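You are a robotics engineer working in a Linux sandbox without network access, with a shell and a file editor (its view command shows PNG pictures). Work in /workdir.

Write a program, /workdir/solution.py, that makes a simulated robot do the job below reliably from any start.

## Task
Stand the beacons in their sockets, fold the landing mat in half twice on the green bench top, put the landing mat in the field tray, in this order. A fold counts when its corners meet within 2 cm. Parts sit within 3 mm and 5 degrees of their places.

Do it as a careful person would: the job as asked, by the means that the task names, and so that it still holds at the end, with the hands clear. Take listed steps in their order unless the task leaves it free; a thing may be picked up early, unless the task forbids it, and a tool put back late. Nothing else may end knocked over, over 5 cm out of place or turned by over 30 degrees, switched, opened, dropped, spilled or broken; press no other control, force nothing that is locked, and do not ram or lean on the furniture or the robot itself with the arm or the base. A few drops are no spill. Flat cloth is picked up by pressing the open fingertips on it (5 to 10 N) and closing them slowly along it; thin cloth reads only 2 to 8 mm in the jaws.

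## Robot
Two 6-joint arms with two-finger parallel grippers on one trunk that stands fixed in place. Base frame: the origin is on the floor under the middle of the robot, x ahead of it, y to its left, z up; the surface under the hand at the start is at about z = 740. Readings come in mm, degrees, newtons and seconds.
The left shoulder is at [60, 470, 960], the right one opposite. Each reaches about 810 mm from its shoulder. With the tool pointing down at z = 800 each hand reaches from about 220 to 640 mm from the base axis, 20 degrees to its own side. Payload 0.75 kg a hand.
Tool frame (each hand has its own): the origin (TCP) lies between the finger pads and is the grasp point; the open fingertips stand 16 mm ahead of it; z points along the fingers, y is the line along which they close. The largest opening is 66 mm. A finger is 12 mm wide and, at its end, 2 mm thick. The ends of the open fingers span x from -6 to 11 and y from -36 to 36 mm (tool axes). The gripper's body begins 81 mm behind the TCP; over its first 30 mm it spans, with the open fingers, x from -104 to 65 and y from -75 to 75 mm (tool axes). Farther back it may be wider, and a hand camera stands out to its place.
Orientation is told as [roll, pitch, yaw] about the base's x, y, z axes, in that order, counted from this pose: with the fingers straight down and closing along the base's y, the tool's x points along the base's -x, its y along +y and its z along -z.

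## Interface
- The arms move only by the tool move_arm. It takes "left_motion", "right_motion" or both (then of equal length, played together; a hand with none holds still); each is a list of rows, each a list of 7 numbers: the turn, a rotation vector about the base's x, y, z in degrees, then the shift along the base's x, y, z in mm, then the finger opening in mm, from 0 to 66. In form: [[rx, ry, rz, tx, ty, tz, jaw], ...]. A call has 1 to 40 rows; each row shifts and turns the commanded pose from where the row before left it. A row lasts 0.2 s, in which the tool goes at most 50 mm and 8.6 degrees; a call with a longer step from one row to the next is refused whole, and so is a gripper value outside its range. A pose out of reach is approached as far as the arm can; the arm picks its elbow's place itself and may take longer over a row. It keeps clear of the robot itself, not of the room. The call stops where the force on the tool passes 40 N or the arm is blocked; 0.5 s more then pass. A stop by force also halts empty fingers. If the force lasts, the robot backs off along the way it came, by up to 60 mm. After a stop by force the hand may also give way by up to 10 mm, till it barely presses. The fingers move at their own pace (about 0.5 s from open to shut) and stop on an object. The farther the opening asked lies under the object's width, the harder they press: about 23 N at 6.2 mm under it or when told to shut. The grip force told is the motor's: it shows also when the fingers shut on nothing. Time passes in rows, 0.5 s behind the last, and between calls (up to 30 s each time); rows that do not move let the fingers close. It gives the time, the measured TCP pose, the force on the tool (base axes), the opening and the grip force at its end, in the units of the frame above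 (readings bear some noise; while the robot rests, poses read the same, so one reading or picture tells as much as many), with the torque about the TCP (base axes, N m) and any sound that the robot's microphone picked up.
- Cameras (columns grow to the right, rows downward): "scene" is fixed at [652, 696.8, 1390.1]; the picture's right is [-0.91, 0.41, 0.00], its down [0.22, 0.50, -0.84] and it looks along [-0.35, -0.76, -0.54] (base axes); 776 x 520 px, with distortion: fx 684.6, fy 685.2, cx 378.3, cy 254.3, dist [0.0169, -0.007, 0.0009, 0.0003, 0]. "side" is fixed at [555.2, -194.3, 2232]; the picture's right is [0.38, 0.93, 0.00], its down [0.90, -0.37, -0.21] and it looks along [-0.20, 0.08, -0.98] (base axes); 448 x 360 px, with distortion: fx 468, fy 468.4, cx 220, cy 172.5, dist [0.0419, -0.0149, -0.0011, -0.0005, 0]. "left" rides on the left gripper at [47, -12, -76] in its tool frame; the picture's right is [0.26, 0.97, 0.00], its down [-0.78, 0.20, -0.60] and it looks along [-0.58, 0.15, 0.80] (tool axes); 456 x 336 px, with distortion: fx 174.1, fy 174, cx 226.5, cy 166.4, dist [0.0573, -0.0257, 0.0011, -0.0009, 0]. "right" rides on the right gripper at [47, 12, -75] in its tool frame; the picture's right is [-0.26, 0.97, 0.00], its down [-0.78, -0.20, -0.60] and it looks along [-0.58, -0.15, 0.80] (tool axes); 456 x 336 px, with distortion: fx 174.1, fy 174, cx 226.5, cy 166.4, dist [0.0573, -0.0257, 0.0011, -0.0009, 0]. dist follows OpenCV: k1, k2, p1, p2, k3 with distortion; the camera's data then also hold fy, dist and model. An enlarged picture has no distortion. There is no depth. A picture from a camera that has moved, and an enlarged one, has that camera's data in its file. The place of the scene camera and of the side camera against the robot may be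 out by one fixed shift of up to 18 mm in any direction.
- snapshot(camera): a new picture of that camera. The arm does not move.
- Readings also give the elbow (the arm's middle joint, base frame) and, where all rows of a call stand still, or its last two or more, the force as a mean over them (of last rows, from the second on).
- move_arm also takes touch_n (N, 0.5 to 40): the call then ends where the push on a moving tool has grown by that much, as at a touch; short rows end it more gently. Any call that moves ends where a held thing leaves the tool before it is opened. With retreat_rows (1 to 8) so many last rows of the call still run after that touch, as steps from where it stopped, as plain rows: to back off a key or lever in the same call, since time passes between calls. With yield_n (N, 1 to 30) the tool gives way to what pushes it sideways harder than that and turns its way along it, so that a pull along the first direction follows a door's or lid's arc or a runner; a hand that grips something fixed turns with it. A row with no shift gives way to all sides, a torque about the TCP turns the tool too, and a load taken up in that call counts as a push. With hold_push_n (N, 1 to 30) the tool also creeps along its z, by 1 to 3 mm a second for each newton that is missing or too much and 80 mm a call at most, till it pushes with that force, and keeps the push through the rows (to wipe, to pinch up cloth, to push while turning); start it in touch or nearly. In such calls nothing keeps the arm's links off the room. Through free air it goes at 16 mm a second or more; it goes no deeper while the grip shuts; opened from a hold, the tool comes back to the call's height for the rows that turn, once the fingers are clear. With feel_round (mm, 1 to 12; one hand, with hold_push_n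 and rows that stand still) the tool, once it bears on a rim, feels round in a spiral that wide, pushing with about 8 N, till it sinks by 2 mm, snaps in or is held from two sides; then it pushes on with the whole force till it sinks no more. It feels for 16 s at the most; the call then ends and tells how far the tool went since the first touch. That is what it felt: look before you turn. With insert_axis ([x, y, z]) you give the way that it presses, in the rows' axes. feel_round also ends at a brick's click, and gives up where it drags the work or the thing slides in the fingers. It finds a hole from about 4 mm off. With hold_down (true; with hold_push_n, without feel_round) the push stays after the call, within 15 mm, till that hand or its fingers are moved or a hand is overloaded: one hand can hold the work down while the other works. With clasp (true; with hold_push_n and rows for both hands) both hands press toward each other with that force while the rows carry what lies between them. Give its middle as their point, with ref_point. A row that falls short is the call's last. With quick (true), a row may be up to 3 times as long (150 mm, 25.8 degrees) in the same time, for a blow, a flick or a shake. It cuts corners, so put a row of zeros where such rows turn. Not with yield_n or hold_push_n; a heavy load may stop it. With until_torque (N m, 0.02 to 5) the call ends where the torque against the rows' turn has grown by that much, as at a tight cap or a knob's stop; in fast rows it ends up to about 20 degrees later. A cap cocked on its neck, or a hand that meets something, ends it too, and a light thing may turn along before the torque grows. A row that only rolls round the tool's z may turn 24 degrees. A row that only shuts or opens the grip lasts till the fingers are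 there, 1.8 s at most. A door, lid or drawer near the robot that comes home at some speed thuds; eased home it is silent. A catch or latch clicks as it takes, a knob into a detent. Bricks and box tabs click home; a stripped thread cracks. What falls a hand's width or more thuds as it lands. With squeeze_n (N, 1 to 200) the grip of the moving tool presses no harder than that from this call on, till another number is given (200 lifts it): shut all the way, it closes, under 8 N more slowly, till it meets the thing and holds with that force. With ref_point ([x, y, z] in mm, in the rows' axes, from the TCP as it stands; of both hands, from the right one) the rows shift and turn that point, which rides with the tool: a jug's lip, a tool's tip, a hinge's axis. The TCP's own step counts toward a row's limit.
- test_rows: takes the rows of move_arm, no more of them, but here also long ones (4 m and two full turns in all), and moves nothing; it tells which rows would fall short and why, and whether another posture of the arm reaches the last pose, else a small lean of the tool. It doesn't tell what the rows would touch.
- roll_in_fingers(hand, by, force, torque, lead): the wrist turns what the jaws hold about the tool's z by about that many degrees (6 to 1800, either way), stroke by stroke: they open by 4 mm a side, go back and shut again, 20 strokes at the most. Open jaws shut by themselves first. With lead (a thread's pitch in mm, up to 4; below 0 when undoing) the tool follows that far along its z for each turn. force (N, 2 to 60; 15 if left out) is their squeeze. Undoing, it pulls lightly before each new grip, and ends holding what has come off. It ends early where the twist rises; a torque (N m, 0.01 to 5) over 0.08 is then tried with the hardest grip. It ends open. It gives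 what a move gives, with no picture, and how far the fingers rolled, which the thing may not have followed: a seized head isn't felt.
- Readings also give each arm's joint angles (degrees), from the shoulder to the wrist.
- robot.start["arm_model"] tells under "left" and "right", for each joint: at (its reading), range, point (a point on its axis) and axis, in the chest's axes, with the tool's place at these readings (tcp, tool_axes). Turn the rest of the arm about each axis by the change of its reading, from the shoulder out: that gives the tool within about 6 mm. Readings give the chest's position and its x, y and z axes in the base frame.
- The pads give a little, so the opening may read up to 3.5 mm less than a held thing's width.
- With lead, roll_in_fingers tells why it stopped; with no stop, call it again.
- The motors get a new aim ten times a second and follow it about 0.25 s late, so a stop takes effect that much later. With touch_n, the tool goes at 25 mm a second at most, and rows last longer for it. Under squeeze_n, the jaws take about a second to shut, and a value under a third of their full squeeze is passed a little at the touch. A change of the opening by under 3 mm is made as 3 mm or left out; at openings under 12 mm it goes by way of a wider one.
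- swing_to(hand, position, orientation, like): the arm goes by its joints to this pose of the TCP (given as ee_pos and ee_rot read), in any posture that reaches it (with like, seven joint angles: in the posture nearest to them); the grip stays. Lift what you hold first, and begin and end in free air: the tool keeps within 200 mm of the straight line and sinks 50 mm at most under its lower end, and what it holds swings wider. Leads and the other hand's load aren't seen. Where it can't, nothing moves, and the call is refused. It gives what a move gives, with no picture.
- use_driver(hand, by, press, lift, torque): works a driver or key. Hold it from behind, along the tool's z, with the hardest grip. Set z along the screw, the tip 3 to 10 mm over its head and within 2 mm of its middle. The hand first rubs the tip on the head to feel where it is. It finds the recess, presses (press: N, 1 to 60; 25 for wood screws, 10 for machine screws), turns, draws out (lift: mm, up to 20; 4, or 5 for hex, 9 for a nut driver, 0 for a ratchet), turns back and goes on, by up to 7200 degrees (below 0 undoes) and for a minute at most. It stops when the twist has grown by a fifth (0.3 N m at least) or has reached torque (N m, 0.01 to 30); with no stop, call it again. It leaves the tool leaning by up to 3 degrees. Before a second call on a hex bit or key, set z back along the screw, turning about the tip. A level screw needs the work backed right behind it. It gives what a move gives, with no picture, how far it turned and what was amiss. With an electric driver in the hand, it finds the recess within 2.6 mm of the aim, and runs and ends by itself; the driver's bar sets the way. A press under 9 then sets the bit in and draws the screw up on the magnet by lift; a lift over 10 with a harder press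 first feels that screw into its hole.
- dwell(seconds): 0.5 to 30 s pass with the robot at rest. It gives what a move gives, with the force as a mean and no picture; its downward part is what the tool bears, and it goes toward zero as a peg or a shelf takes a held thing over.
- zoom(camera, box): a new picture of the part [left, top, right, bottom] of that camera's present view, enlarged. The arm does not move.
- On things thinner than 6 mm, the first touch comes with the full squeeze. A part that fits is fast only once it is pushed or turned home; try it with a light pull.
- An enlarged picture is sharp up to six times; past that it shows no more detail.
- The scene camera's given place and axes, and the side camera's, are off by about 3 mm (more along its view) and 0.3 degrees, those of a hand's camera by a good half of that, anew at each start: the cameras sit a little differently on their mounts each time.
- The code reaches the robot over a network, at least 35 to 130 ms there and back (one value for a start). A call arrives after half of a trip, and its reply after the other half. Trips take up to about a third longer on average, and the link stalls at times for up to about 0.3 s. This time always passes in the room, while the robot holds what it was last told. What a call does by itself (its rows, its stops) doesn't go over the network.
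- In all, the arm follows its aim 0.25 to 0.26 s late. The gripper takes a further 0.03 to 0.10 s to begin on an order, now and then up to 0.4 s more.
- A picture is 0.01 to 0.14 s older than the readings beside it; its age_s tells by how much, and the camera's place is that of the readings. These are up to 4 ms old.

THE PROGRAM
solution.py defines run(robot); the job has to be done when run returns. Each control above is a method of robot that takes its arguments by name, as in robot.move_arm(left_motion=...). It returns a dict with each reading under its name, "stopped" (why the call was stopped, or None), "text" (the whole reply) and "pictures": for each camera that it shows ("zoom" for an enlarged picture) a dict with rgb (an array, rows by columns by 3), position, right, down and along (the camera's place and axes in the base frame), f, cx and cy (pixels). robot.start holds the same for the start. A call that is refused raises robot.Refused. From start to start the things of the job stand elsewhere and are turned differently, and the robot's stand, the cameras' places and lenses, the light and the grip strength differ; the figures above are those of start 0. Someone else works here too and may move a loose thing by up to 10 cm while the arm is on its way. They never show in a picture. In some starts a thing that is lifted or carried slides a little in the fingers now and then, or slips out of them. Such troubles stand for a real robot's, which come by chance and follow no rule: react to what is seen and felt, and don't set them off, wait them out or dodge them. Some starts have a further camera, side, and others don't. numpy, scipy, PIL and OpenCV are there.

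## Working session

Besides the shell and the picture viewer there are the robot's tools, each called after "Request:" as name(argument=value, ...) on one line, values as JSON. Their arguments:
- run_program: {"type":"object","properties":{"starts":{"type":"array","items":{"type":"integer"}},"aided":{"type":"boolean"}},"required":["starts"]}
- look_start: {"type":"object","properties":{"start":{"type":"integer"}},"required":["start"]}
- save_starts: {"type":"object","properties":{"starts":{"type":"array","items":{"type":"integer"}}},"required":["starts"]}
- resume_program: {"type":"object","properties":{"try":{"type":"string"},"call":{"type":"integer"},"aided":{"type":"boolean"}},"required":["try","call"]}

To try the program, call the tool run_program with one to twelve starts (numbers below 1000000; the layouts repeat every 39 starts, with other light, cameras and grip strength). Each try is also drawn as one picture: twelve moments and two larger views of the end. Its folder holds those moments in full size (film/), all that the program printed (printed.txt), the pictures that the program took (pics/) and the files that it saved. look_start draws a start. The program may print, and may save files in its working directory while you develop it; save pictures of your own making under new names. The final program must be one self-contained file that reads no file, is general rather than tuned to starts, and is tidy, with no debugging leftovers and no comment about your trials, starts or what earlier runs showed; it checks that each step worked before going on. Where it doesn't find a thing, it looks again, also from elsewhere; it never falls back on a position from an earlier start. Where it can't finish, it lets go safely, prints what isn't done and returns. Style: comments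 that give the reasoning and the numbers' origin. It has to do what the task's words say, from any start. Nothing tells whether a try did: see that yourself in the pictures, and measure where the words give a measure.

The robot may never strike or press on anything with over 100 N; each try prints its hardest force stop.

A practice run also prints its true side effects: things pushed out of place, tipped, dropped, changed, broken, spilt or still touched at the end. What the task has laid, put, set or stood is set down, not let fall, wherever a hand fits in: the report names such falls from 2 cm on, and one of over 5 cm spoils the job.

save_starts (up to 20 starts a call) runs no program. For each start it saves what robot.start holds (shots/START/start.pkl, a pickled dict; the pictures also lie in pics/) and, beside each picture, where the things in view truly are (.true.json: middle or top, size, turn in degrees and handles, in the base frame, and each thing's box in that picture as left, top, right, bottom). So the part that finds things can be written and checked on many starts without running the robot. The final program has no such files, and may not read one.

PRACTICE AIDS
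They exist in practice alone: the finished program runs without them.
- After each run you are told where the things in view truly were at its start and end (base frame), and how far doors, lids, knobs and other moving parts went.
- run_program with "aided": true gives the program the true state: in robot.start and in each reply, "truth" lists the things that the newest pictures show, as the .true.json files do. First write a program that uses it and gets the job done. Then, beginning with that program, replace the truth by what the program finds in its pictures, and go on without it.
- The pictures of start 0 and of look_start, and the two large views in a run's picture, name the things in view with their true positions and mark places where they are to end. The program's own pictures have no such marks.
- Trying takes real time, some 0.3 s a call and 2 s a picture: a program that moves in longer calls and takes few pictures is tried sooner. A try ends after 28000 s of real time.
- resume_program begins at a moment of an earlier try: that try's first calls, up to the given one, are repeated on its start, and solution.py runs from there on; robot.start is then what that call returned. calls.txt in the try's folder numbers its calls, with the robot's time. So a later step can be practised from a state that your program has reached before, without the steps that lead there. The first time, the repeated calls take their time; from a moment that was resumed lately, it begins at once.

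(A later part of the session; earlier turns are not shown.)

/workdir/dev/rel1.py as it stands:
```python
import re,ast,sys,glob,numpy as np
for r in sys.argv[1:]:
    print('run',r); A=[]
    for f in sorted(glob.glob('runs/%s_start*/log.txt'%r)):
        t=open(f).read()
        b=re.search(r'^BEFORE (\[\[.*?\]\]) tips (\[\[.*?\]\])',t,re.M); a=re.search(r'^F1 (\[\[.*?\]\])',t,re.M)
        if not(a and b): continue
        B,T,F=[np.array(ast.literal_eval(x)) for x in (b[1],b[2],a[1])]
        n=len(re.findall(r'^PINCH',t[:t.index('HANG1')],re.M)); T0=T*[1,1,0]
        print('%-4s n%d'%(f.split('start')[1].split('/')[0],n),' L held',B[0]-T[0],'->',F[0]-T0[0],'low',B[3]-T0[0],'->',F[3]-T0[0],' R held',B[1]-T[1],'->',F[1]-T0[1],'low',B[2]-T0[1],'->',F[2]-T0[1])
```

```bash
cd /workdir && for r in 028 029 030 031 032 035 036 037 038 039 040 041; do echo "== $r: $(ls -d runs/${r}_* 2>/dev/null | wc -l) tries"; grep -hE "^(F2=|FOLD2)" runs/${r}_*/log.txt 2>/dev/null | cut -c1-130; done 2>&1 | head -150; ls dev
```

```text
== 028: 12 tries
F2= [[37, 9, 3], [43, 16, 5], [-107, -38, 19], [26, 12, 0]] at [411, 0] spread 160 flat 159 open 0.17
F2= [[5, -17, 2], [-1, 17, 5], [5, 29, 0], [-8, -29, 0]] at [434, 48] spread 60 flat 60 open 0.17
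F2= [[2, -27, 13], [-15, 25, 4], [13, 32, 0], [0, -30, 0]] at [413, 18] spread 62 flat 62 open 0.16
F2= [[8, -34, 11], [-5, 20, 21], [-3, 39, 0], [0, -25, 0]] at [419, 23] spread 75 flat 74 open 0.17
F2= [[44, 10, 13], [21, 10, 6], [-83, -35, 19], [18, 14, 0]] at [410, 32] spread 135 flat 135 open 0.17
F2= [[53, -12, 4], [33, 31, 7], [-116, -11, 15], [31, -9, 0]] at [407, 50] spread 169 flat 169 open 0.19
F2= [[2, -22, 5], [-5, 18, 14], [2, 35, 1], [0, -30, 0]] at [415, 61] spread 65 flat 65 open 0.18
F2= [[9, -35, 6], [-2, 27, 2], [0, 39, 10], [-8, -31, 0]] at [422, 60] spread 76 flat 76 open 0.17
F2= [[8, -15, 1], [-4, 14, 14], [-3, 15, 6], [0, -15, 0]] at [451, 42] spread 34 flat 32 open 0.17
F2= [[12, -33, 9], [-6, 30, 31], [-4, 41, 19], [-1, -37, 0]] at [435, 53] spread 80 flat 78 open 0.18
F2= [[7, 23, 2], [9, 9, 5], [-36, -53, 12], [21, 21, 0]] at [372, 24] spread 94 flat 94 open 0.15
F2= [[36, 33, 0], [32, 9, 1], [-95, -61, 25], [28, 18, 0]] at [402, 13] spread 163 flat 161 open 0.16
== 029: 12 tries
F2= [[45, -2, 14], [25, -12, 3], [1, -5, 12], [-72, 20, 0]] at [360, 6] spread 120 flat 119 open 0.2
F2= [[17, -6, 3], [5, -22, 0], [-21, 25, 0], [-1, 3, 0]] at [416, 14] spread 55 flat 55 open 0.2
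F2= [[-14, -14, 11], [-19, -38, 16], [19, -1, 0], [14, 52, 3]] at [427, -66] spread 97 flat 96 open 0.22
F2= [[35, 15, 0], [-9, -26, 0], [1, 21, 0], [-27, -9, 1]] at [369, -6] spread 67 flat 67 open 0.18
F2= [[-6, -15, 11], [-5, 15, 6], [13, -8, 5], [-1, 9, 13]] at [420, -86] spread 30 flat 30 open 0.18
F2= [[-5, -8, 7], [-1, 19, 5], [11, -12, 0], [-4, 1, 1]] at [403, -106] spread 33 flat 32 open 0.18
F2= [[-9, -88, 2], [-10, -51, 4], [-12, 76, 0], [30, 64, 39]] at [419, -22] spread 164 flat 164 open 0.21
F2= [[8, -14, 11], [38, -15, 0], [6, 14, 0], [-53, 16, 0]] at [401, 19] spread 96 flat 96 open 0.21
F2= [[-13, -1, 16], [-9, -20, 0], [22, 13, 0], [-1, 8, 6]] at [429, -4] spread 45 flat 45 open 0.17
F2= [[0, -21, 0], [-38, -1, 0], [13, 5, 0], [26, 18, 16]] at [411, -66] spread 69 flat 67 open 0.19
F2= [[2, 10, 10], [-4, -11, 0], [-4, -19, 11], [5, 20, 11]] at [399, -110] spread 40 flat 40 open 0.18
F2= [[12, -8, 12], [17, -38, 0], [3, 27, 13], [-31, 19, 9]] at [391, 10] spread 75 flat 74 open 0.21
== 030: 12 tries
F2= [[5, -4, 1], [-6, 10, 9], [-7, -3, 15], [7, -3, 0]] at [420, 68] spread 21 flat 18 open 0.2
F2= [[16, 14, 0], [-3, 12, 16], [-16, -36, 2], [4, 10, 0]] at [381, 72] spread 59 flat 59 open 0.2
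F2= [[21, 6, 4], [6, 50, 5], [-39, -74, 25], [13, 17, 0]] at [367, 45] spread 133 flat 132 open 0.21
F2= [[1, -1, 2], [8, 15, 1], [-9, -5, 15], [-1, -8, 0]] at [419, 99] spread 30 flat 26 open 0.19
F2= [[-8, -14, 1], [5, 30, 4], [4, 2, 8], [0, -19, 0]] at [433, 88] spread 50 flat 49 open 0.22
F2= [[4, -6, 1], [-16, 6, 16], [3, 7, 11], [9, -6, 0]] at [429, 85] spread 32 flat 28 open 0.22
F2= [[-8, 25, 0], [-5, -33, 20], [7, -14, 5], [6, 22, 0]] at [405, 72] spread 62 flat 59 open 0.18
F2= [[8, -13, 1], [-8, 27, 9], [-7, 2, 15], [8, -15, 0]] at [433, 93] spread 46 flat 45 open 0.21
F2= [[11, -19, 5], [-14, 40, 0], [-12, -11, 6], [16, -10, 0]] at [358, 105] spread 64 flat 64 open 0.21
F2= [[-26, 13, 0], [14, -8, 4], [28, -15, 9], [-15, 10, 0]] at [401, 72] spread 61 flat 60 open 0.2
F2= [[2, -2, 1], [-10, 1, 3], [3, 1, 8], [6, 1, 0]] at [423, 61] spread 16 flat 16 open 0.19
== 031: 1 tries
== 032: 1 tries
== 035: 12 tries
F2= [[3, 0, 1], [-21, 8, 11], [5, 7, 11], [13, -16, 2]] at [434, 122] spread 43 flat 42 open 0.13
F2= [[-10, 5, 1], [0, 1, 11], [10, -13, 9], [1, 6, 0]] at [554, 178] spread 29 flat 28 open 0.14
F2= [[-41, 25, 2], [-3, 2, 2], [56, -64, 0], [-13, 36, 0]] at [440, 125] spread 132 flat 132 open 0.11
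F2= [[-33, -5, 6], [11, 2, 16], [17, -1, 10], [5, 3, 0]] at [413, 149] spread 50 flat 50 open 0.14
F2= [[-26, -25, 4], [23, 14, 0], [35, 39, 2], [-33, -27, 0]] at [460, 130] spread 95 flat 95 open 0.15
F2= [[-46, -8, 3], [3, -1, 7], [30, 10, 5], [14, -1, 0]] at [428, 140] spread 79 flat 79 open 0.14
F2= [[-23, 63, 0], [30, 2, 7], [-18, -96, 7], [10, 31, 0]] at [427, 72] spread 159 flat 159 open 0.16
F2= [[-15, 31, 12], [-3, -2, 9], [6, -4, 4], [11, -24, 0]] at [466, 111] spread 63 flat 62 open 0.12
F2= [[-28, 45, 0], [1, -15, 3], [29, -37, 28], [-3, 8, 0]] at [494, 143] spread 104 flat 100 open 0.13
F2= [[-48, -44, 1], [17, 42, 0], [49, 30, 0], [-18, -29, 0]] at [419, 115] spread 121 flat 121 open 0.17
== 036: 12 tries
F2= [[-2, 5, 1], [24, 23, 7], [-13, -18, 15], [-9, -10, 0]] at [488, 94] spread 56 flat 55 open 0.21
F2= [[2, -18, 1], [-8, 31, 13], [3, 14, 13], [3, -27, 0]] at [501, 77] spread 60 flat 59 open 0.22
F2= [[-8, 15, 1], [-1, -10, 9], [10, -14, 6], [-2, 8, 0]] at [443, 35] spread 35 flat 34 open 0.17
F2= [[-3, -11, 1], [9, 19, 17], [11, 1, 12], [-17, -9, 0]] at [468, 72] spread 41 flat 38 open 0.2
F2= [[0, -3, 0], [1, 17, 22], [12, -8, 11], [-12, -7, 0]] at [480, 106] spread 35 flat 27 open 0.22
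F2= [[17, 8, 4], [22, 14, 13], [-24, -46, 2], [-16, 24, 0]] at [492, 73] spread 76 flat 76 open 0.21
F2= [[-7, -1, 0], [4, 25, 3], [3, -13, 6], [0, -10, 0]] at [490, 82] spread 38 flat 38 open 0.21
F2= [[26, 30, 1], [63, 26, 14], [-109, -74, 27], [21, 19, 0]] at [442, 90] spread 199 flat 199 open 0.2
F2= [[25, 0, 2], [19, 6, 15], [-4, -17, 3], [-39, 11, 0]] at [498, 107] spread 65 flat 65 open 0.22
F2= [[5, -1, 0], [4, 4, 10], [6, -11, 6], [-16, 8, 0]] at [498, 67] spread 29 flat 28 open 0.19
== 037: 12 tries
F2= [[37, 32, 11], [13, -4, 7], [-38, -17, 11], [-13, -10, 11]] at [310, -5] spread 90 flat 90 open 0.23
F2= [[-17, -1, 10], [47, -21, 0], [-14, 22, 0], [-17, -1, 2]] at [310, -4] spread 74 flat 74 open 0.19
F2= [[-48, 2, 2], [-26, -46, 0], [36, 20, 1], [39, 24, 0]] at [330, -3] spread 96 flat 96 open 0.2
F2= [[-14, -3, 11], [30, -2, 13], [6, 15, 7], [-23, -9, 0]] at [305, 1] spread 55 flat 53 open 0.17
F2= [[-71, -6, 0], [-7, -13, 7], [36, 3, 15], [41, 16, 4]] at [339, 2] spread 114 flat 114 open 0.19
F2= [[2, 28, 0], [-16, -33, 0], [11, -3, 9], [3, 9, 0]] at [329, -14] spread 64 flat 64 open 0.15
F2= [[-27, 19, 4], [-32, -28, 11], [12, 11, 4], [48, -2, 36]] at [347, 7] spread 88 flat 84 open 0.17
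F2= [[-13, 27, 14], [26, -57, 0], [-8, -1, 3], [-5, 30, 9]] at [305, -31] spread 94 flat 93 open 0.18
F2= [[-77, -10, 3], [-61, -48, 0], [65, -10, 0], [74, 67, 43]] at [359, -2] spread 183 flat 178 open 0.22
F2= [[-78, -24, 0], [20, -45, 4], [35, 46, 0], [23, 24, 7]] at [343, -21] spread 132 flat 132 open 0.18
F2= [[55, 45, 2], [-19, -11, 15], [-79, -66, 0], [43, 31, 6]] at [349, -10] spread 174 flat 174 open 0.22
== 038: 12 tries
== 039: 12 tries
F2= [[-52, 70, 4], [51, -42, 31], [41, -71, 32], [-40, 44, 0]] at [407, -4] spread 171 flat 169 open 0.21
== 040: 12 tries
F2= [[-12, -59, 9], [28, -35, 1], [-16, -32, 0], [-1, 127, 1]] at [325, 262] spread 186 flat 186 open 0.25
F2= [[-6, -10, 12], [18, 1, 1], [4, -1, 0], [-16, 10, 8]] at [298, 207] spread 36 flat 35 open 0.22
F2= [[13, -22, 1], [-4, 7, 0], [-15, 11, 0], [7, 4, 17]] at [335, 151] spread 44 flat 44 open 0.21
F2= [[-13, -14, 0], [3, 6, 1], [-25, 8, 0], [36, 1, 8]] at [366, 211] spread 62 flat 61 open 0.16
F2= [[-1, -23, 8], [15, 5, 0], [-2, 12, 0], [-13, 6, 15]] at [329, 219] spread 36 flat 35 open 0.2
F2= [[-17, 7, 28], [26, -9, 0], [-1, -9, 1], [-8, 11, 23]] at [328, 224] spread 54 flat 46 open 0.22
F2= [[-18, -36, 0], [8, 2, 1], [4, -2, 0], [6, 37, 10]] at [312, 180] spread 77 flat 77 open 0.22
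F2= [[-8, -25, 10], [11, -1, 0], [2, 5, 0], [-6, 20, 30]] at [312, 212] spread 49 flat 45 open 0.21
F2= [[21, 1, 3], [1, -5, 0], [-18, -2, 1], [-4, 6, 32]] at [320, 213] spread 40 flat 40 open 0.23
F2= [[-15, -30, 1], [2, 10, 0], [-3, 17, 0], [15, 4, 42]] at [317, 229] spread 61 flat 48 open 0.22
F2= [[26, -29, 6], [-11, 5, 1], [-17, 4, 0], [3, 19, 23]] at [337, 217] spread 56 flat 54 open 0.21
F2= [[23, -31, 1], [-19, -5, 0], [-40, -3, 4], [35, 40, 49]] at [350, 202] spread 98 flat 87 open 0.18
== 041: 12 tries
after.py
base0.py
c0.py
c1.py
cam.py
camerr.py
col.py
dec.py
e1.py
e10.py
e11.py
e12.py
e13.py
e14.py
e15.py
e16.py
e17.py
e18.py
e19.py
e2.py
e20.py
e21.py
e22.py
e23.py
e24.py
e25.py
e26.py
e27.py
e28.py
e29.py
e3.py
e30.py
e4.py
e5.py
e6.py
e7.py
e8.py
e9.py
f2.py
g1.py
h.py
ir.py
kin.py
kv.py
last.sh
lib.py
m.py
mock.py
mont.py
old_50_041.py
old_55_iron.py
old_60.py
old_60_027.py
old_60_028.py
old_60_029.py
old_60_030.py
old_60_035.py
old_60_036.py
old_60_037.py
old_60_038.py
old_60_039.py
old_60_040.py
old_60_041.py
old_60_042.py
old_60_midlift.py
p1.py
pio.py
reg.py
rel1.py
search.py
study.py
summ.py
t_b.py
t_kit.py
t_ly.py
t_ly2.py
t_mat.py
t_tray.py
tidy0.py
vis0.py
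wb.py
```

```bash
cd /workdir && sed -n '/def squeeze/,/def stow/p' dev/old_60_041.py | cut -c1-220; for d in runs/041_*; do echo "== $d"; grep -hE "^(F2|G[0-9a-z]*=|Q[0-9a-z]*=|SQ|X[0-9]*=|Y[0-9]*=)" $d/log.txt | cut -c1-150; done | head -70
```

```text
    def squeeze(self, tip, inward, by, floor=BENCH):
        """With the outer finger on a corner that stands out, close the fingers by `by`. The inner
        finger takes the packet along; returns how far."""
        rig, jaws = self.rig, float(np.clip(by + 12, 46, 64))
        hold = Hold(tip + (jaws / 2 + 3) * inward, -left_of(inward), inward, 0.0, jaws=jaws, floor=floor, on_edge=False).within_reach("right")
        self.pincher.level(self.pincher.come_down({"right": hold}))
        before = rig.tips("right")[:2] + jaws / 2 * inward
        brief(rig, 'DOWN %s %.0f outer %s' % (rnd(inward, 2), jaws, rnd(-jaws / 2 * inward)), 'right')  #DEV
        rest = max(jaws - by, 12.0) if DEV['partial'] else 0.0
        rig.play({"right": [(np.zeros(3), np.zeros(3), jaw) for jaw in (*np.arange(jaws - 4, max(rest, 10) + 2, -4), rest, rest, rest)]},
                 hold_push_n=PUSH, insert_axis=DOWN)
        brief(rig, 'SHUT %.1f' % rig.opening('right'), 'right')  #DEV
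        moved = rig.tips("right")[:2] + rig.opening("right") / 2 * inward - before
        if not DEV['partial']:
            rig.rise(["right"], floor - BENCH + 9, 10.0)
            rig.set_jaws({"right": 12})
        rig.rise(["right"], 70, 20.0)
        self.room.forget_mat()
        return moved

    def gather(self, inmost, outs):
        """Let go, the upper corners uncurl and come to lie beyond the lower ones. Squeeze those
        that stand out back to the inmost corner. Returns the packet and the tip of its corners."""
        for count in range(4):
            packet = self.look(inmost - [110, 130], inmost + [240, 260])
            near = (packet.outline[norm(packet.outline - inmost) < 80] - inmost) @ outs.T
            tips = np.array([near[(near @ way(angle)).argmax()] for angle in (18, 45, 72)])
            shift = np.clip(tips.min(0), -30, 0)
            tip = max(tips, key=lambda p: norm(p - shift))
            dev_state(self.rig, 'G%d' % count, inmost - [70, 80], inmost + [180, 190]); report('G%d=' % count)  #DEV
            say('  uv true', rnd(np.c_[(own()[:, :2] - inmost) @ outs.T, own()[:, 2]]), 'tips', rnd(tips), 'shift', rnd(shift))  #DEV
            if spread(own()) > 95: raise Trouble('fold 2')  #DEV
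            if count == DEV['most'] or (count and norm(tip - shift) < MEET):
                break
            inward = -unit(tip - shift + 2) @ outs
            moved = self.squeeze(inmost + tip @ outs, inward, max(1.2 * norm(tip - shift), 22))
            inmost = inmost + shift @ outs + moved
        return packet, inmost + tips[1] @ outs

    # ---- into the tray

    def stow(self, packet, tip, outs):
== runs/041_start1
F2 holds [[478, 112], [372, 119]] [0, -34] gap 28 spare [39, -25] stand 17
G0= [[4, 8, 2], [-10, -15, 0], [-8, -17, 0], [13, 24, 12]] at [330, -2] spread 48 flat 46 open 0.14
G1= [[0, 10, 2], [-7, -15, 0], [2, -16, 0], [5, 20, 10]] at [328, -6] spread 38 flat 37 open 0.14
G2= [[-7, 18, 1], [-2, -22, 0], [5, -11, 0], [3, 14, 6]] at [322, -13] spread 40 flat 40 open 0.13
== runs/041_start11
F2 holds [[441, 106], [327, 102]] [0, -22] gap 15 spare [61, 4] stand 7
G0= [[-5, -13, 0], [16, 2, 0], [-1, 6, 0], [-9, 4, 9]] at [285, -82] spread 27 flat 25 open 0.21
G1= [[-7, -1, 2], [14, -6, 0], [-1, 6, 0], [-6, 1, 28]] at [287, -76] spread 36 flat 22 open 0.2
G2= [[-3, -12, 3], [2, -12, 4], [2, 2, 3], [0, 22, 32]] at [295, -69] spread 46 flat 35 open 0.17
== runs/041_start14
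F2 holds [[471, 68], [345, 67]] [0, -18] gap 20 spare [15, 20] stand 21
G0= [[-24, -47, 17], [-33, -7, 1], [-34, -29, 0], [91, 82, 4]] at [364, -59] spread 173 flat 173 open 0.21
== runs/041_start16
F2 holds [[492, 76], [379, 86]] [0, -34] gap 35 spare [5, 3] stand 24
G0= [[-18, -36, 0], [13, 31, 7], [19, 28, 0], [-14, -23, 10]] at [371, -2] spread 73 flat 73 open 0.18
G1= [[-14, -37, 0], [10, 29, 5], [16, 31, 0], [-12, -22, 7]] at [373, -3] spread 75 flat 75 open 0.18
G2= [[-13, -30, 4], [9, 27, 5], [16, 31, 0], [-12, -27, 6]] at [372, -5] spread 67 flat 67 open 0.18
== runs/041_start17
F2 holds [[453, 102], [329, 80]] [-4, -18] gap 25 spare [39, 20] stand 18
G0= [[9, 3, 31], [-2, -1, 1], [0, -5, 14], [-6, 4, 16]] at [350, -62] spread 32 flat 15 open 0.19
G1= [[9, 3, 31], [-2, -1, 1], [0, -5, 14], [-6, 4, 16]] at [350, -62] spread 32 flat 15 open 0.19
G2= [[9, 3, 31], [-2, -1, 1], [0, -5, 14], [-6, 4, 16]] at [350, -62] spread 32 flat 15 open 0.19
== runs/041_start19
F2 holds [[435, 93], [307, 96]] [-4, -14] gap 22 spare [46, 9] stand 9
G0= [[-25, -51, 19], [-29, 11, 1], [-37, -15, 0], [92, 55, 15]] at [335, -88] spread 157 flat 157 open 0.21
== runs/041_start20
F2 holds [[483, 79], [376, 80]] [4, -34] gap 22 spare [23, 20] stand 24
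G0= [[3, 1, 23], [8, 5, 3], [-2, -7, 0], [-10, 1, 24]] at [366, -30] spread 28 flat 18 open 0.17
G1= [[-2, 4, 16], [1, 2, 3], [4, -3, 0], [-3, -4, 16]] at [364, -37] spread 19 flat 10 open 0.17
G2= [[-3, 2, 25], [-1, 6, 10], [8, 1, 0], [-5, -8, 18]] at [361, -41] spread 27 flat 15 open 0.16
== runs/041_start24
F2 holds [[420, 91], [310, 71]] [-16, -14] gap 23 spare [24, 34] stand 12
G0= [[-33, -39, 0], [-39, 3, 1], [-39, -18, 0], [110, 53, 18]] at [347, -72] spread 171 flat 170 open 0.18
== runs/041_start3
F2 holds [[464, 83], [357, 83]] [-4, -26] gap 21 spare [19, 7] stand 14
G0= [[-3, -43, 22], [-17, -9, 1], [-41, -27, 0], [61, 78, 28]] at [362, -48] spread 149 flat 147 open 0.21
== runs/041_start33
F2 holds [[469, 78], [364, 78]] [-4, -30] gap 26 spare [12, 17] stand 16
G0= [[-8, 7, 33], [7, 4, 1], [-6, -9, 0], [7, -2, 30]] at [333, -51] spread 37 flat 18 open 0.18
G1= [[10, -25, 39], [0, 7, 1], [-7, 8, 0], [-4, 11, 27]] at [336, -66] spread 53 flat 38 open 0.18
G2= [[-2, -31, 14], [6, 18, 1], [-3, 16, 0], [-1, -3, 16]] at [333, -90] spread 52 flat 50 open 0.17
== runs/041_start6
F2 holds [[466, 80], [356, 80]] [-4, -26] gap 24 spare [15, 12] stand 14
G0= [[-13, -12, 9], [18, 4, 0], [-1, 4, 0], [-3, 5, 9]] at [328, -79] spread 35 flat 34 open 0.18
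G1= [[-11, 8, 5], [15, -10, 0], [0, 7, 0], [-4, -6, 16]] at [325, -86] spread 32 flat 32 open 0.17
G2= [[-11, 8, 5], [15, -10, 0], [0, 7, 0], [-4, -6, 16]] at [325, -86] spread 32 flat 32 open 0.17
== runs/041_start7
F2 holds [[457, 80], [378, 63]] [-8, -34] gap 14 spare [10, 33] stand 26
G0= [[23, -7, 7], [-12, 4, 1], [-17, -4, 0], [6, 8, 9]] at [340, -32] spread 41 flat 40 open 0.17
G1= [[10, -29, 3], [-9, 11, 1], [-8, 9, 0], [7, 10, 7]] at [330, -46] spread 43 flat 43 open 0.17
G2= [[9, -8, 6], [-7, 0, 2], [-9, 2, 1], [7, 7, 13]] at [334, -48] spread 22 flat 21 open 0.16
```

```bash
cd /workdir && for s in 7 6 3 14 16; do echo "== $s"; grep -hE "^(AIM |BEFORE |F1 |FOLD1)" runs/042_start$s/log.txt | cut -c1-200; done; python3 dev/rel1.py 042 | tail -30
```

```text
== 7
AIM left True [306, 214] nearest true [6, 2] upper [2, 12, 127]
AIM right True [335, -101] nearest true [18, -4] upper [1, -15, 120]
AIM left True [308, 215] nearest true [2, 1] upper [2, 11, 111]
AIM right True [334, -99] nearest true [19, -6] upper [2, -16, 110]
AIM left True [310, 217] nearest true [-1, -1] upper [1, 10, 71]
AIM right True [335, -99] nearest true [18, -6] upper [2, -16, 64]
AIM left True [310, 219] nearest true [-1, -1] upper [0, 9, 32]
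AIM right True [335, -99] nearest true [18, -6] upper [1, -16, 45]
AIM left True [311, 221] nearest true [-2, -2] upper [-1, 9, 17]
AIM right True [335, -101] nearest true [17, -4] upper [2, -16, 26]
BEFORE [[310, 218, 7], [335, -101, 8], [348, -110, 0], [304, 221, 2]] tips [[311, 208, 8], [333, -84, 7]] far 333 open 0.4
F1 [[329, 229, 1], [328, -102, 0], [348, -111, 0], [304, 221, 1]] tips [[241, 617, 307], [241, -615, 313]] far 334 open 0.41
FOLD1 err [25, 8, 0] [-20, 9, 0] open 0.41
== 6
AIM left True [357, 203] nearest true [23, -11] upper [1, 8, 126]
AIM right True [320, -92] nearest true [15, -9] upper [1, -15, 144]
AIM left True [361, 204] nearest true [20, -12] upper [3, 8, 111]
AIM right True [314, -97] nearest true [6, -5] upper [-1, -13, 133]
AIM left True [362, 203] nearest true [20, -13] upper [3, 8, 73]
AIM right True [316, -96] nearest true [3, -7] upper [-1, -13, 82]
AIM left True [366, 205] nearest true [15, -16] upper [3, 8, 32]
AIM right True [317, -96] nearest true [2, -7] upper [-2, -13, 70]
AIM left True [368, 207] nearest true [12, -17] upper [3, 8, 18]
AIM right True [316, -94] nearest true [0, -9] upper [-1, -14, 40]
BEFORE [[368, 202, 6], [317, -94, 30], [303, -99, 12], [381, 192, 0]] tips [[365, 195, 6], [318, -80, 8]] far 301 open 0.38
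F1 [[363, 204, 3], [309, -96, 25], [306, -102, 19], [383, 192, 0]] tips [[239, 619, 305], [240, -617, 311]] far 304 open 0.39
FOLD1 err [-20, 12, 3] [3, 6, 6] open 0.39
== 3
AIM left True [328, 228] nearest true [-4, -2] upper [-7, 3, 121]
AIM right True [320, -125] nearest true [5, 1] upper [-3, -15, 116]
AIM left True [327, 225] nearest true [-3, -2] upper [-5, 3, 101]
AIM right True [313, -131] nearest true [1, 3] upper [-5, -14, 113]
AIM left True [330, 220] nearest true [-2, -1] upper [-4, 3, 67]
AIM right True [309, -134] nearest true [0, 3] upper [-4, -14, 65]
AIM left True [329, 215] nearest true [-1, 1] upper [-4, 3, 25]
AIM right True [305, -136] nearest true [0, 2] upper [-4, -14, 43]
AIM left True [334, 210] nearest true [-4, 1] upper [-5, 2, 11]
AIM right True [301, -137] nearest true [-1, 1] upper [-5, -14, 19]
BEFORE [[329, 195, 2], [296, -135, 8], [286, -136, 14], [326, 210, 1]] tips [[333, 192, 9], [302, -122, 8]] far 348 open 0.44
F1 [[330, 201, 1], [291, -134, 3], [280, -135, 5], [327, 211, 0]] tips [[241, 617, 306], [237, -615, 308]] far 349 open 0.45
FOLD1 err [3, -10, 1] [11, 1, -2] open 0.45
== 14
AIM left True [319, 216] nearest true [-3, -5] upper [-3, 8, 135]
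AIM right True [311, -116] nearest true [3, -1] upper [2, -4, 123]
AIM left True [320, 215] nearest true [-3, -4] upper [-3, 6, 118]
AIM right True [311, -115] nearest true [1, -2] upper [1, -4, 118]
AIM left True [326, 214] nearest true [-3, -1] upper [-3, 8, 81]
AIM right True [305, -115] nearest true [2, -5] upper [2, -4, 81]
AIM left True [325, 217] nearest true [-2, -1] upper [-2, 7, 41]
AIM right True [305, -115] nearest true [1, -5] upper [2, -5, 42]
AIM left True [328, 220] nearest true [-4, -2] upper [-2, 8, 26]
AIM right True [306, -114] nearest true [-1, -6] upper [1, -5, 24]
BEFORE [[326, 213, 16], [308, -106, 16], [301, -119, 12], [325, 219, 5]] tips [[328, 205, 8], [308, -102, 10]] far 338 open 0.4
F1 [[315, 220, 0], [305, -107, 2], [298, -120, 1], [325, 218, 3]] tips [[240, 617, 302], [241, -617, 309]] far 339 open 0.42
FOLD1 err [-10, 2, -3] [7, 13, 1] open 0.42
== 16
AIM left True [317, 234] nearest true [-2, -2] upper [0, 11, 136]
AIM right True [318, -113] nearest true [-2, -4] upper [3, -16, 119]
AIM left True [315, 233] nearest true [0, -1] upper [0, 10, 121]
AIM right True [316, -112] nearest true [0, -5] upper [3, -17, 114]
AIM left True [315, 233] nearest true [0, -1] upper [0, 11, 82]
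AIM right True [315, -112] nearest true [0, -5] upper [4, -16, 73]
AIM left True [316, 234] nearest true [-1, -1] upper [-1, 11, 42]
AIM right True [315, -113] nearest true [1, -5] upper [4, -15, 42]
AIM left True [317, 234] nearest true [-1, 0] upper [0, 11, 28]
AIM right False [315, -113] nearest true [0, -4] upper [4, -16, 21]
BEFORE [[316, 226, 18], [319, -117, 10], [311, -116, 0], [316, 234, 0]] tips [[316, 216, 8], [315, -100, 7]] far 349 open 0.41
F1 [[306, 230, 8], [314, -117, 0], [311, -116, 0], [316, 235, 0]] tips [[242, 620, 303], [242, -615, 310]] far 350 open 0.42
FOLD1 err [-10, -5, 8] [3, -1, 0] open 0.42
run 042
1    n1  L held [ 7 13  7] -> [ 0 21 10] low [-3 17 18] -> [-6 20  7]  R held [  0 -21   3] -> [ -6 -20   0] low [ -6 -20   0] -> [ -6 -21   0]
11   n1  L held [ 2 10 -1] -> [ 4 18  2] low [ 0 15  7] -> [ 1 16  0]  R held [ -3 -12   1] -> [ -3 -14   1] low [ -4 -22   3] -> [ -4 -23   0]
14   n1  L held [-2  8  8] -> [-13  15   0] low [-3 14  5] -> [-3 13  3]  R held [ 0 -4  6] -> [-3 -5  2] low [ -7 -17  12] -> [-10 -18   1]
16   n1  L held [ 0 10 10] -> [-10  14   8] low [ 0 18  0] -> [ 0 19  0]  R held [  4 -17   3] -> [ -1 -17   0] low [ -4 -16   0] -> [ -4 -16   0]
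17   n1  L held [2 9 7] -> [ 4 16  4] low [ 0 22  0] -> [ 1 23  0]  R held [  2 -21   0] -> [ -7 -20   0] low [ -9 -13   0] -> [-10 -13   0]
19   n1  L held [ 2 13  1] -> [-2 16  7] low [-6 12 15] -> [-10  14  10]  R held [ -1 -16   0] -> [ -5 -15   0] low [ -2 -12   0] -> [ -4 -12   0]
20   n2  L held [7 8 6] -> [ 6 11  8] low [16 -2  0] -> [16 -1  0]  R held [ -6 -14  17] -> [-20 -15   3] low [ -8 -16   0] -> [ -8 -17   0]
24   n1  L held [ 1 10  4] -> [-4 16  4] low [-3 16 10] -> [-5 16  2]  R held [  0 -12   1] -> [ -6 -12   1] low [ -9 -11   0] -> [-10 -11   0]
3    n1  L held [-4  3 -7] -> [-3  9  1] low [-7 18  1] -> [-6 19  0]  R held [ -6 -13   0] -> [-11 -12   3] low [-16 -14  14] -> [-22 -13   5]
33   n1  L held [0 9 3] -> [ 4 15  0] low [-4 10  0] -> [-3 10  0]  R held [ -1 -19  11] -> [ -6 -21   4] low [ -8 -17   0] -> [ -7 -17   0]
6    n1  L held [3 7 0] -> [-2  9  3] low [16 -3  0] -> [18 -3  0]  R held [ -1 -14  22] -> [ -9 -16  25] low [-15 -19  12] -> [-12 -22  19]
7    n1  L held [-1 10 -1] -> [18 21  1] low [-7 13  2] -> [-7 13  1]  R held [  2 -17   1] -> [ -5 -18   0] low [ 15 -26   0] -> [ 15 -27   0]
```

```bash
cd /workdir && for s in 7 6; do awk '/^HALF/{f=1} f&&/corner d/{print $2} /^BEFORE /{exit}' runs/042_start$s/log.txt | tr '\n' ' '; echo; done; python3 - <<'E'
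import glob,re,cv2,numpy as np
ims=[]
for s in (7,6,14):
    L=open(f'/workdir/runs/042_start{s}/log.txt').read(); L=L[L.index('\nHALF'):L.index('\nBEFORE ')]
    ns=[int(x) for x in re.findall(r'corner d(\d+)',L)]
    for n in (ns[2],ns[3],ns[-2],ns[-1]):
        im=cv2.imread(f'/workdir/runs/042_start{s}/d{n:03d}_corner.png')[60:240,60:240]; im=cv2.resize(im,None,fx=2,fy=2,interpolation=cv2.INTER_CUBIC); cv2.putText(im,f'{s} d{n}',(3,14),0,.5,(0,255,255)); ims.append(im)
cv2.imwrite('/workdir/view/b.png',np.vstack([np.hstack(ims[r:r+4]) for r in (0,4,8)]))
E
```

```text
d38 d39 d40 d41 d42 d43 d44 d45 d46 d47 
d44 d45 d46 d47 d48 d49 d50 d51 d52 d53 
```

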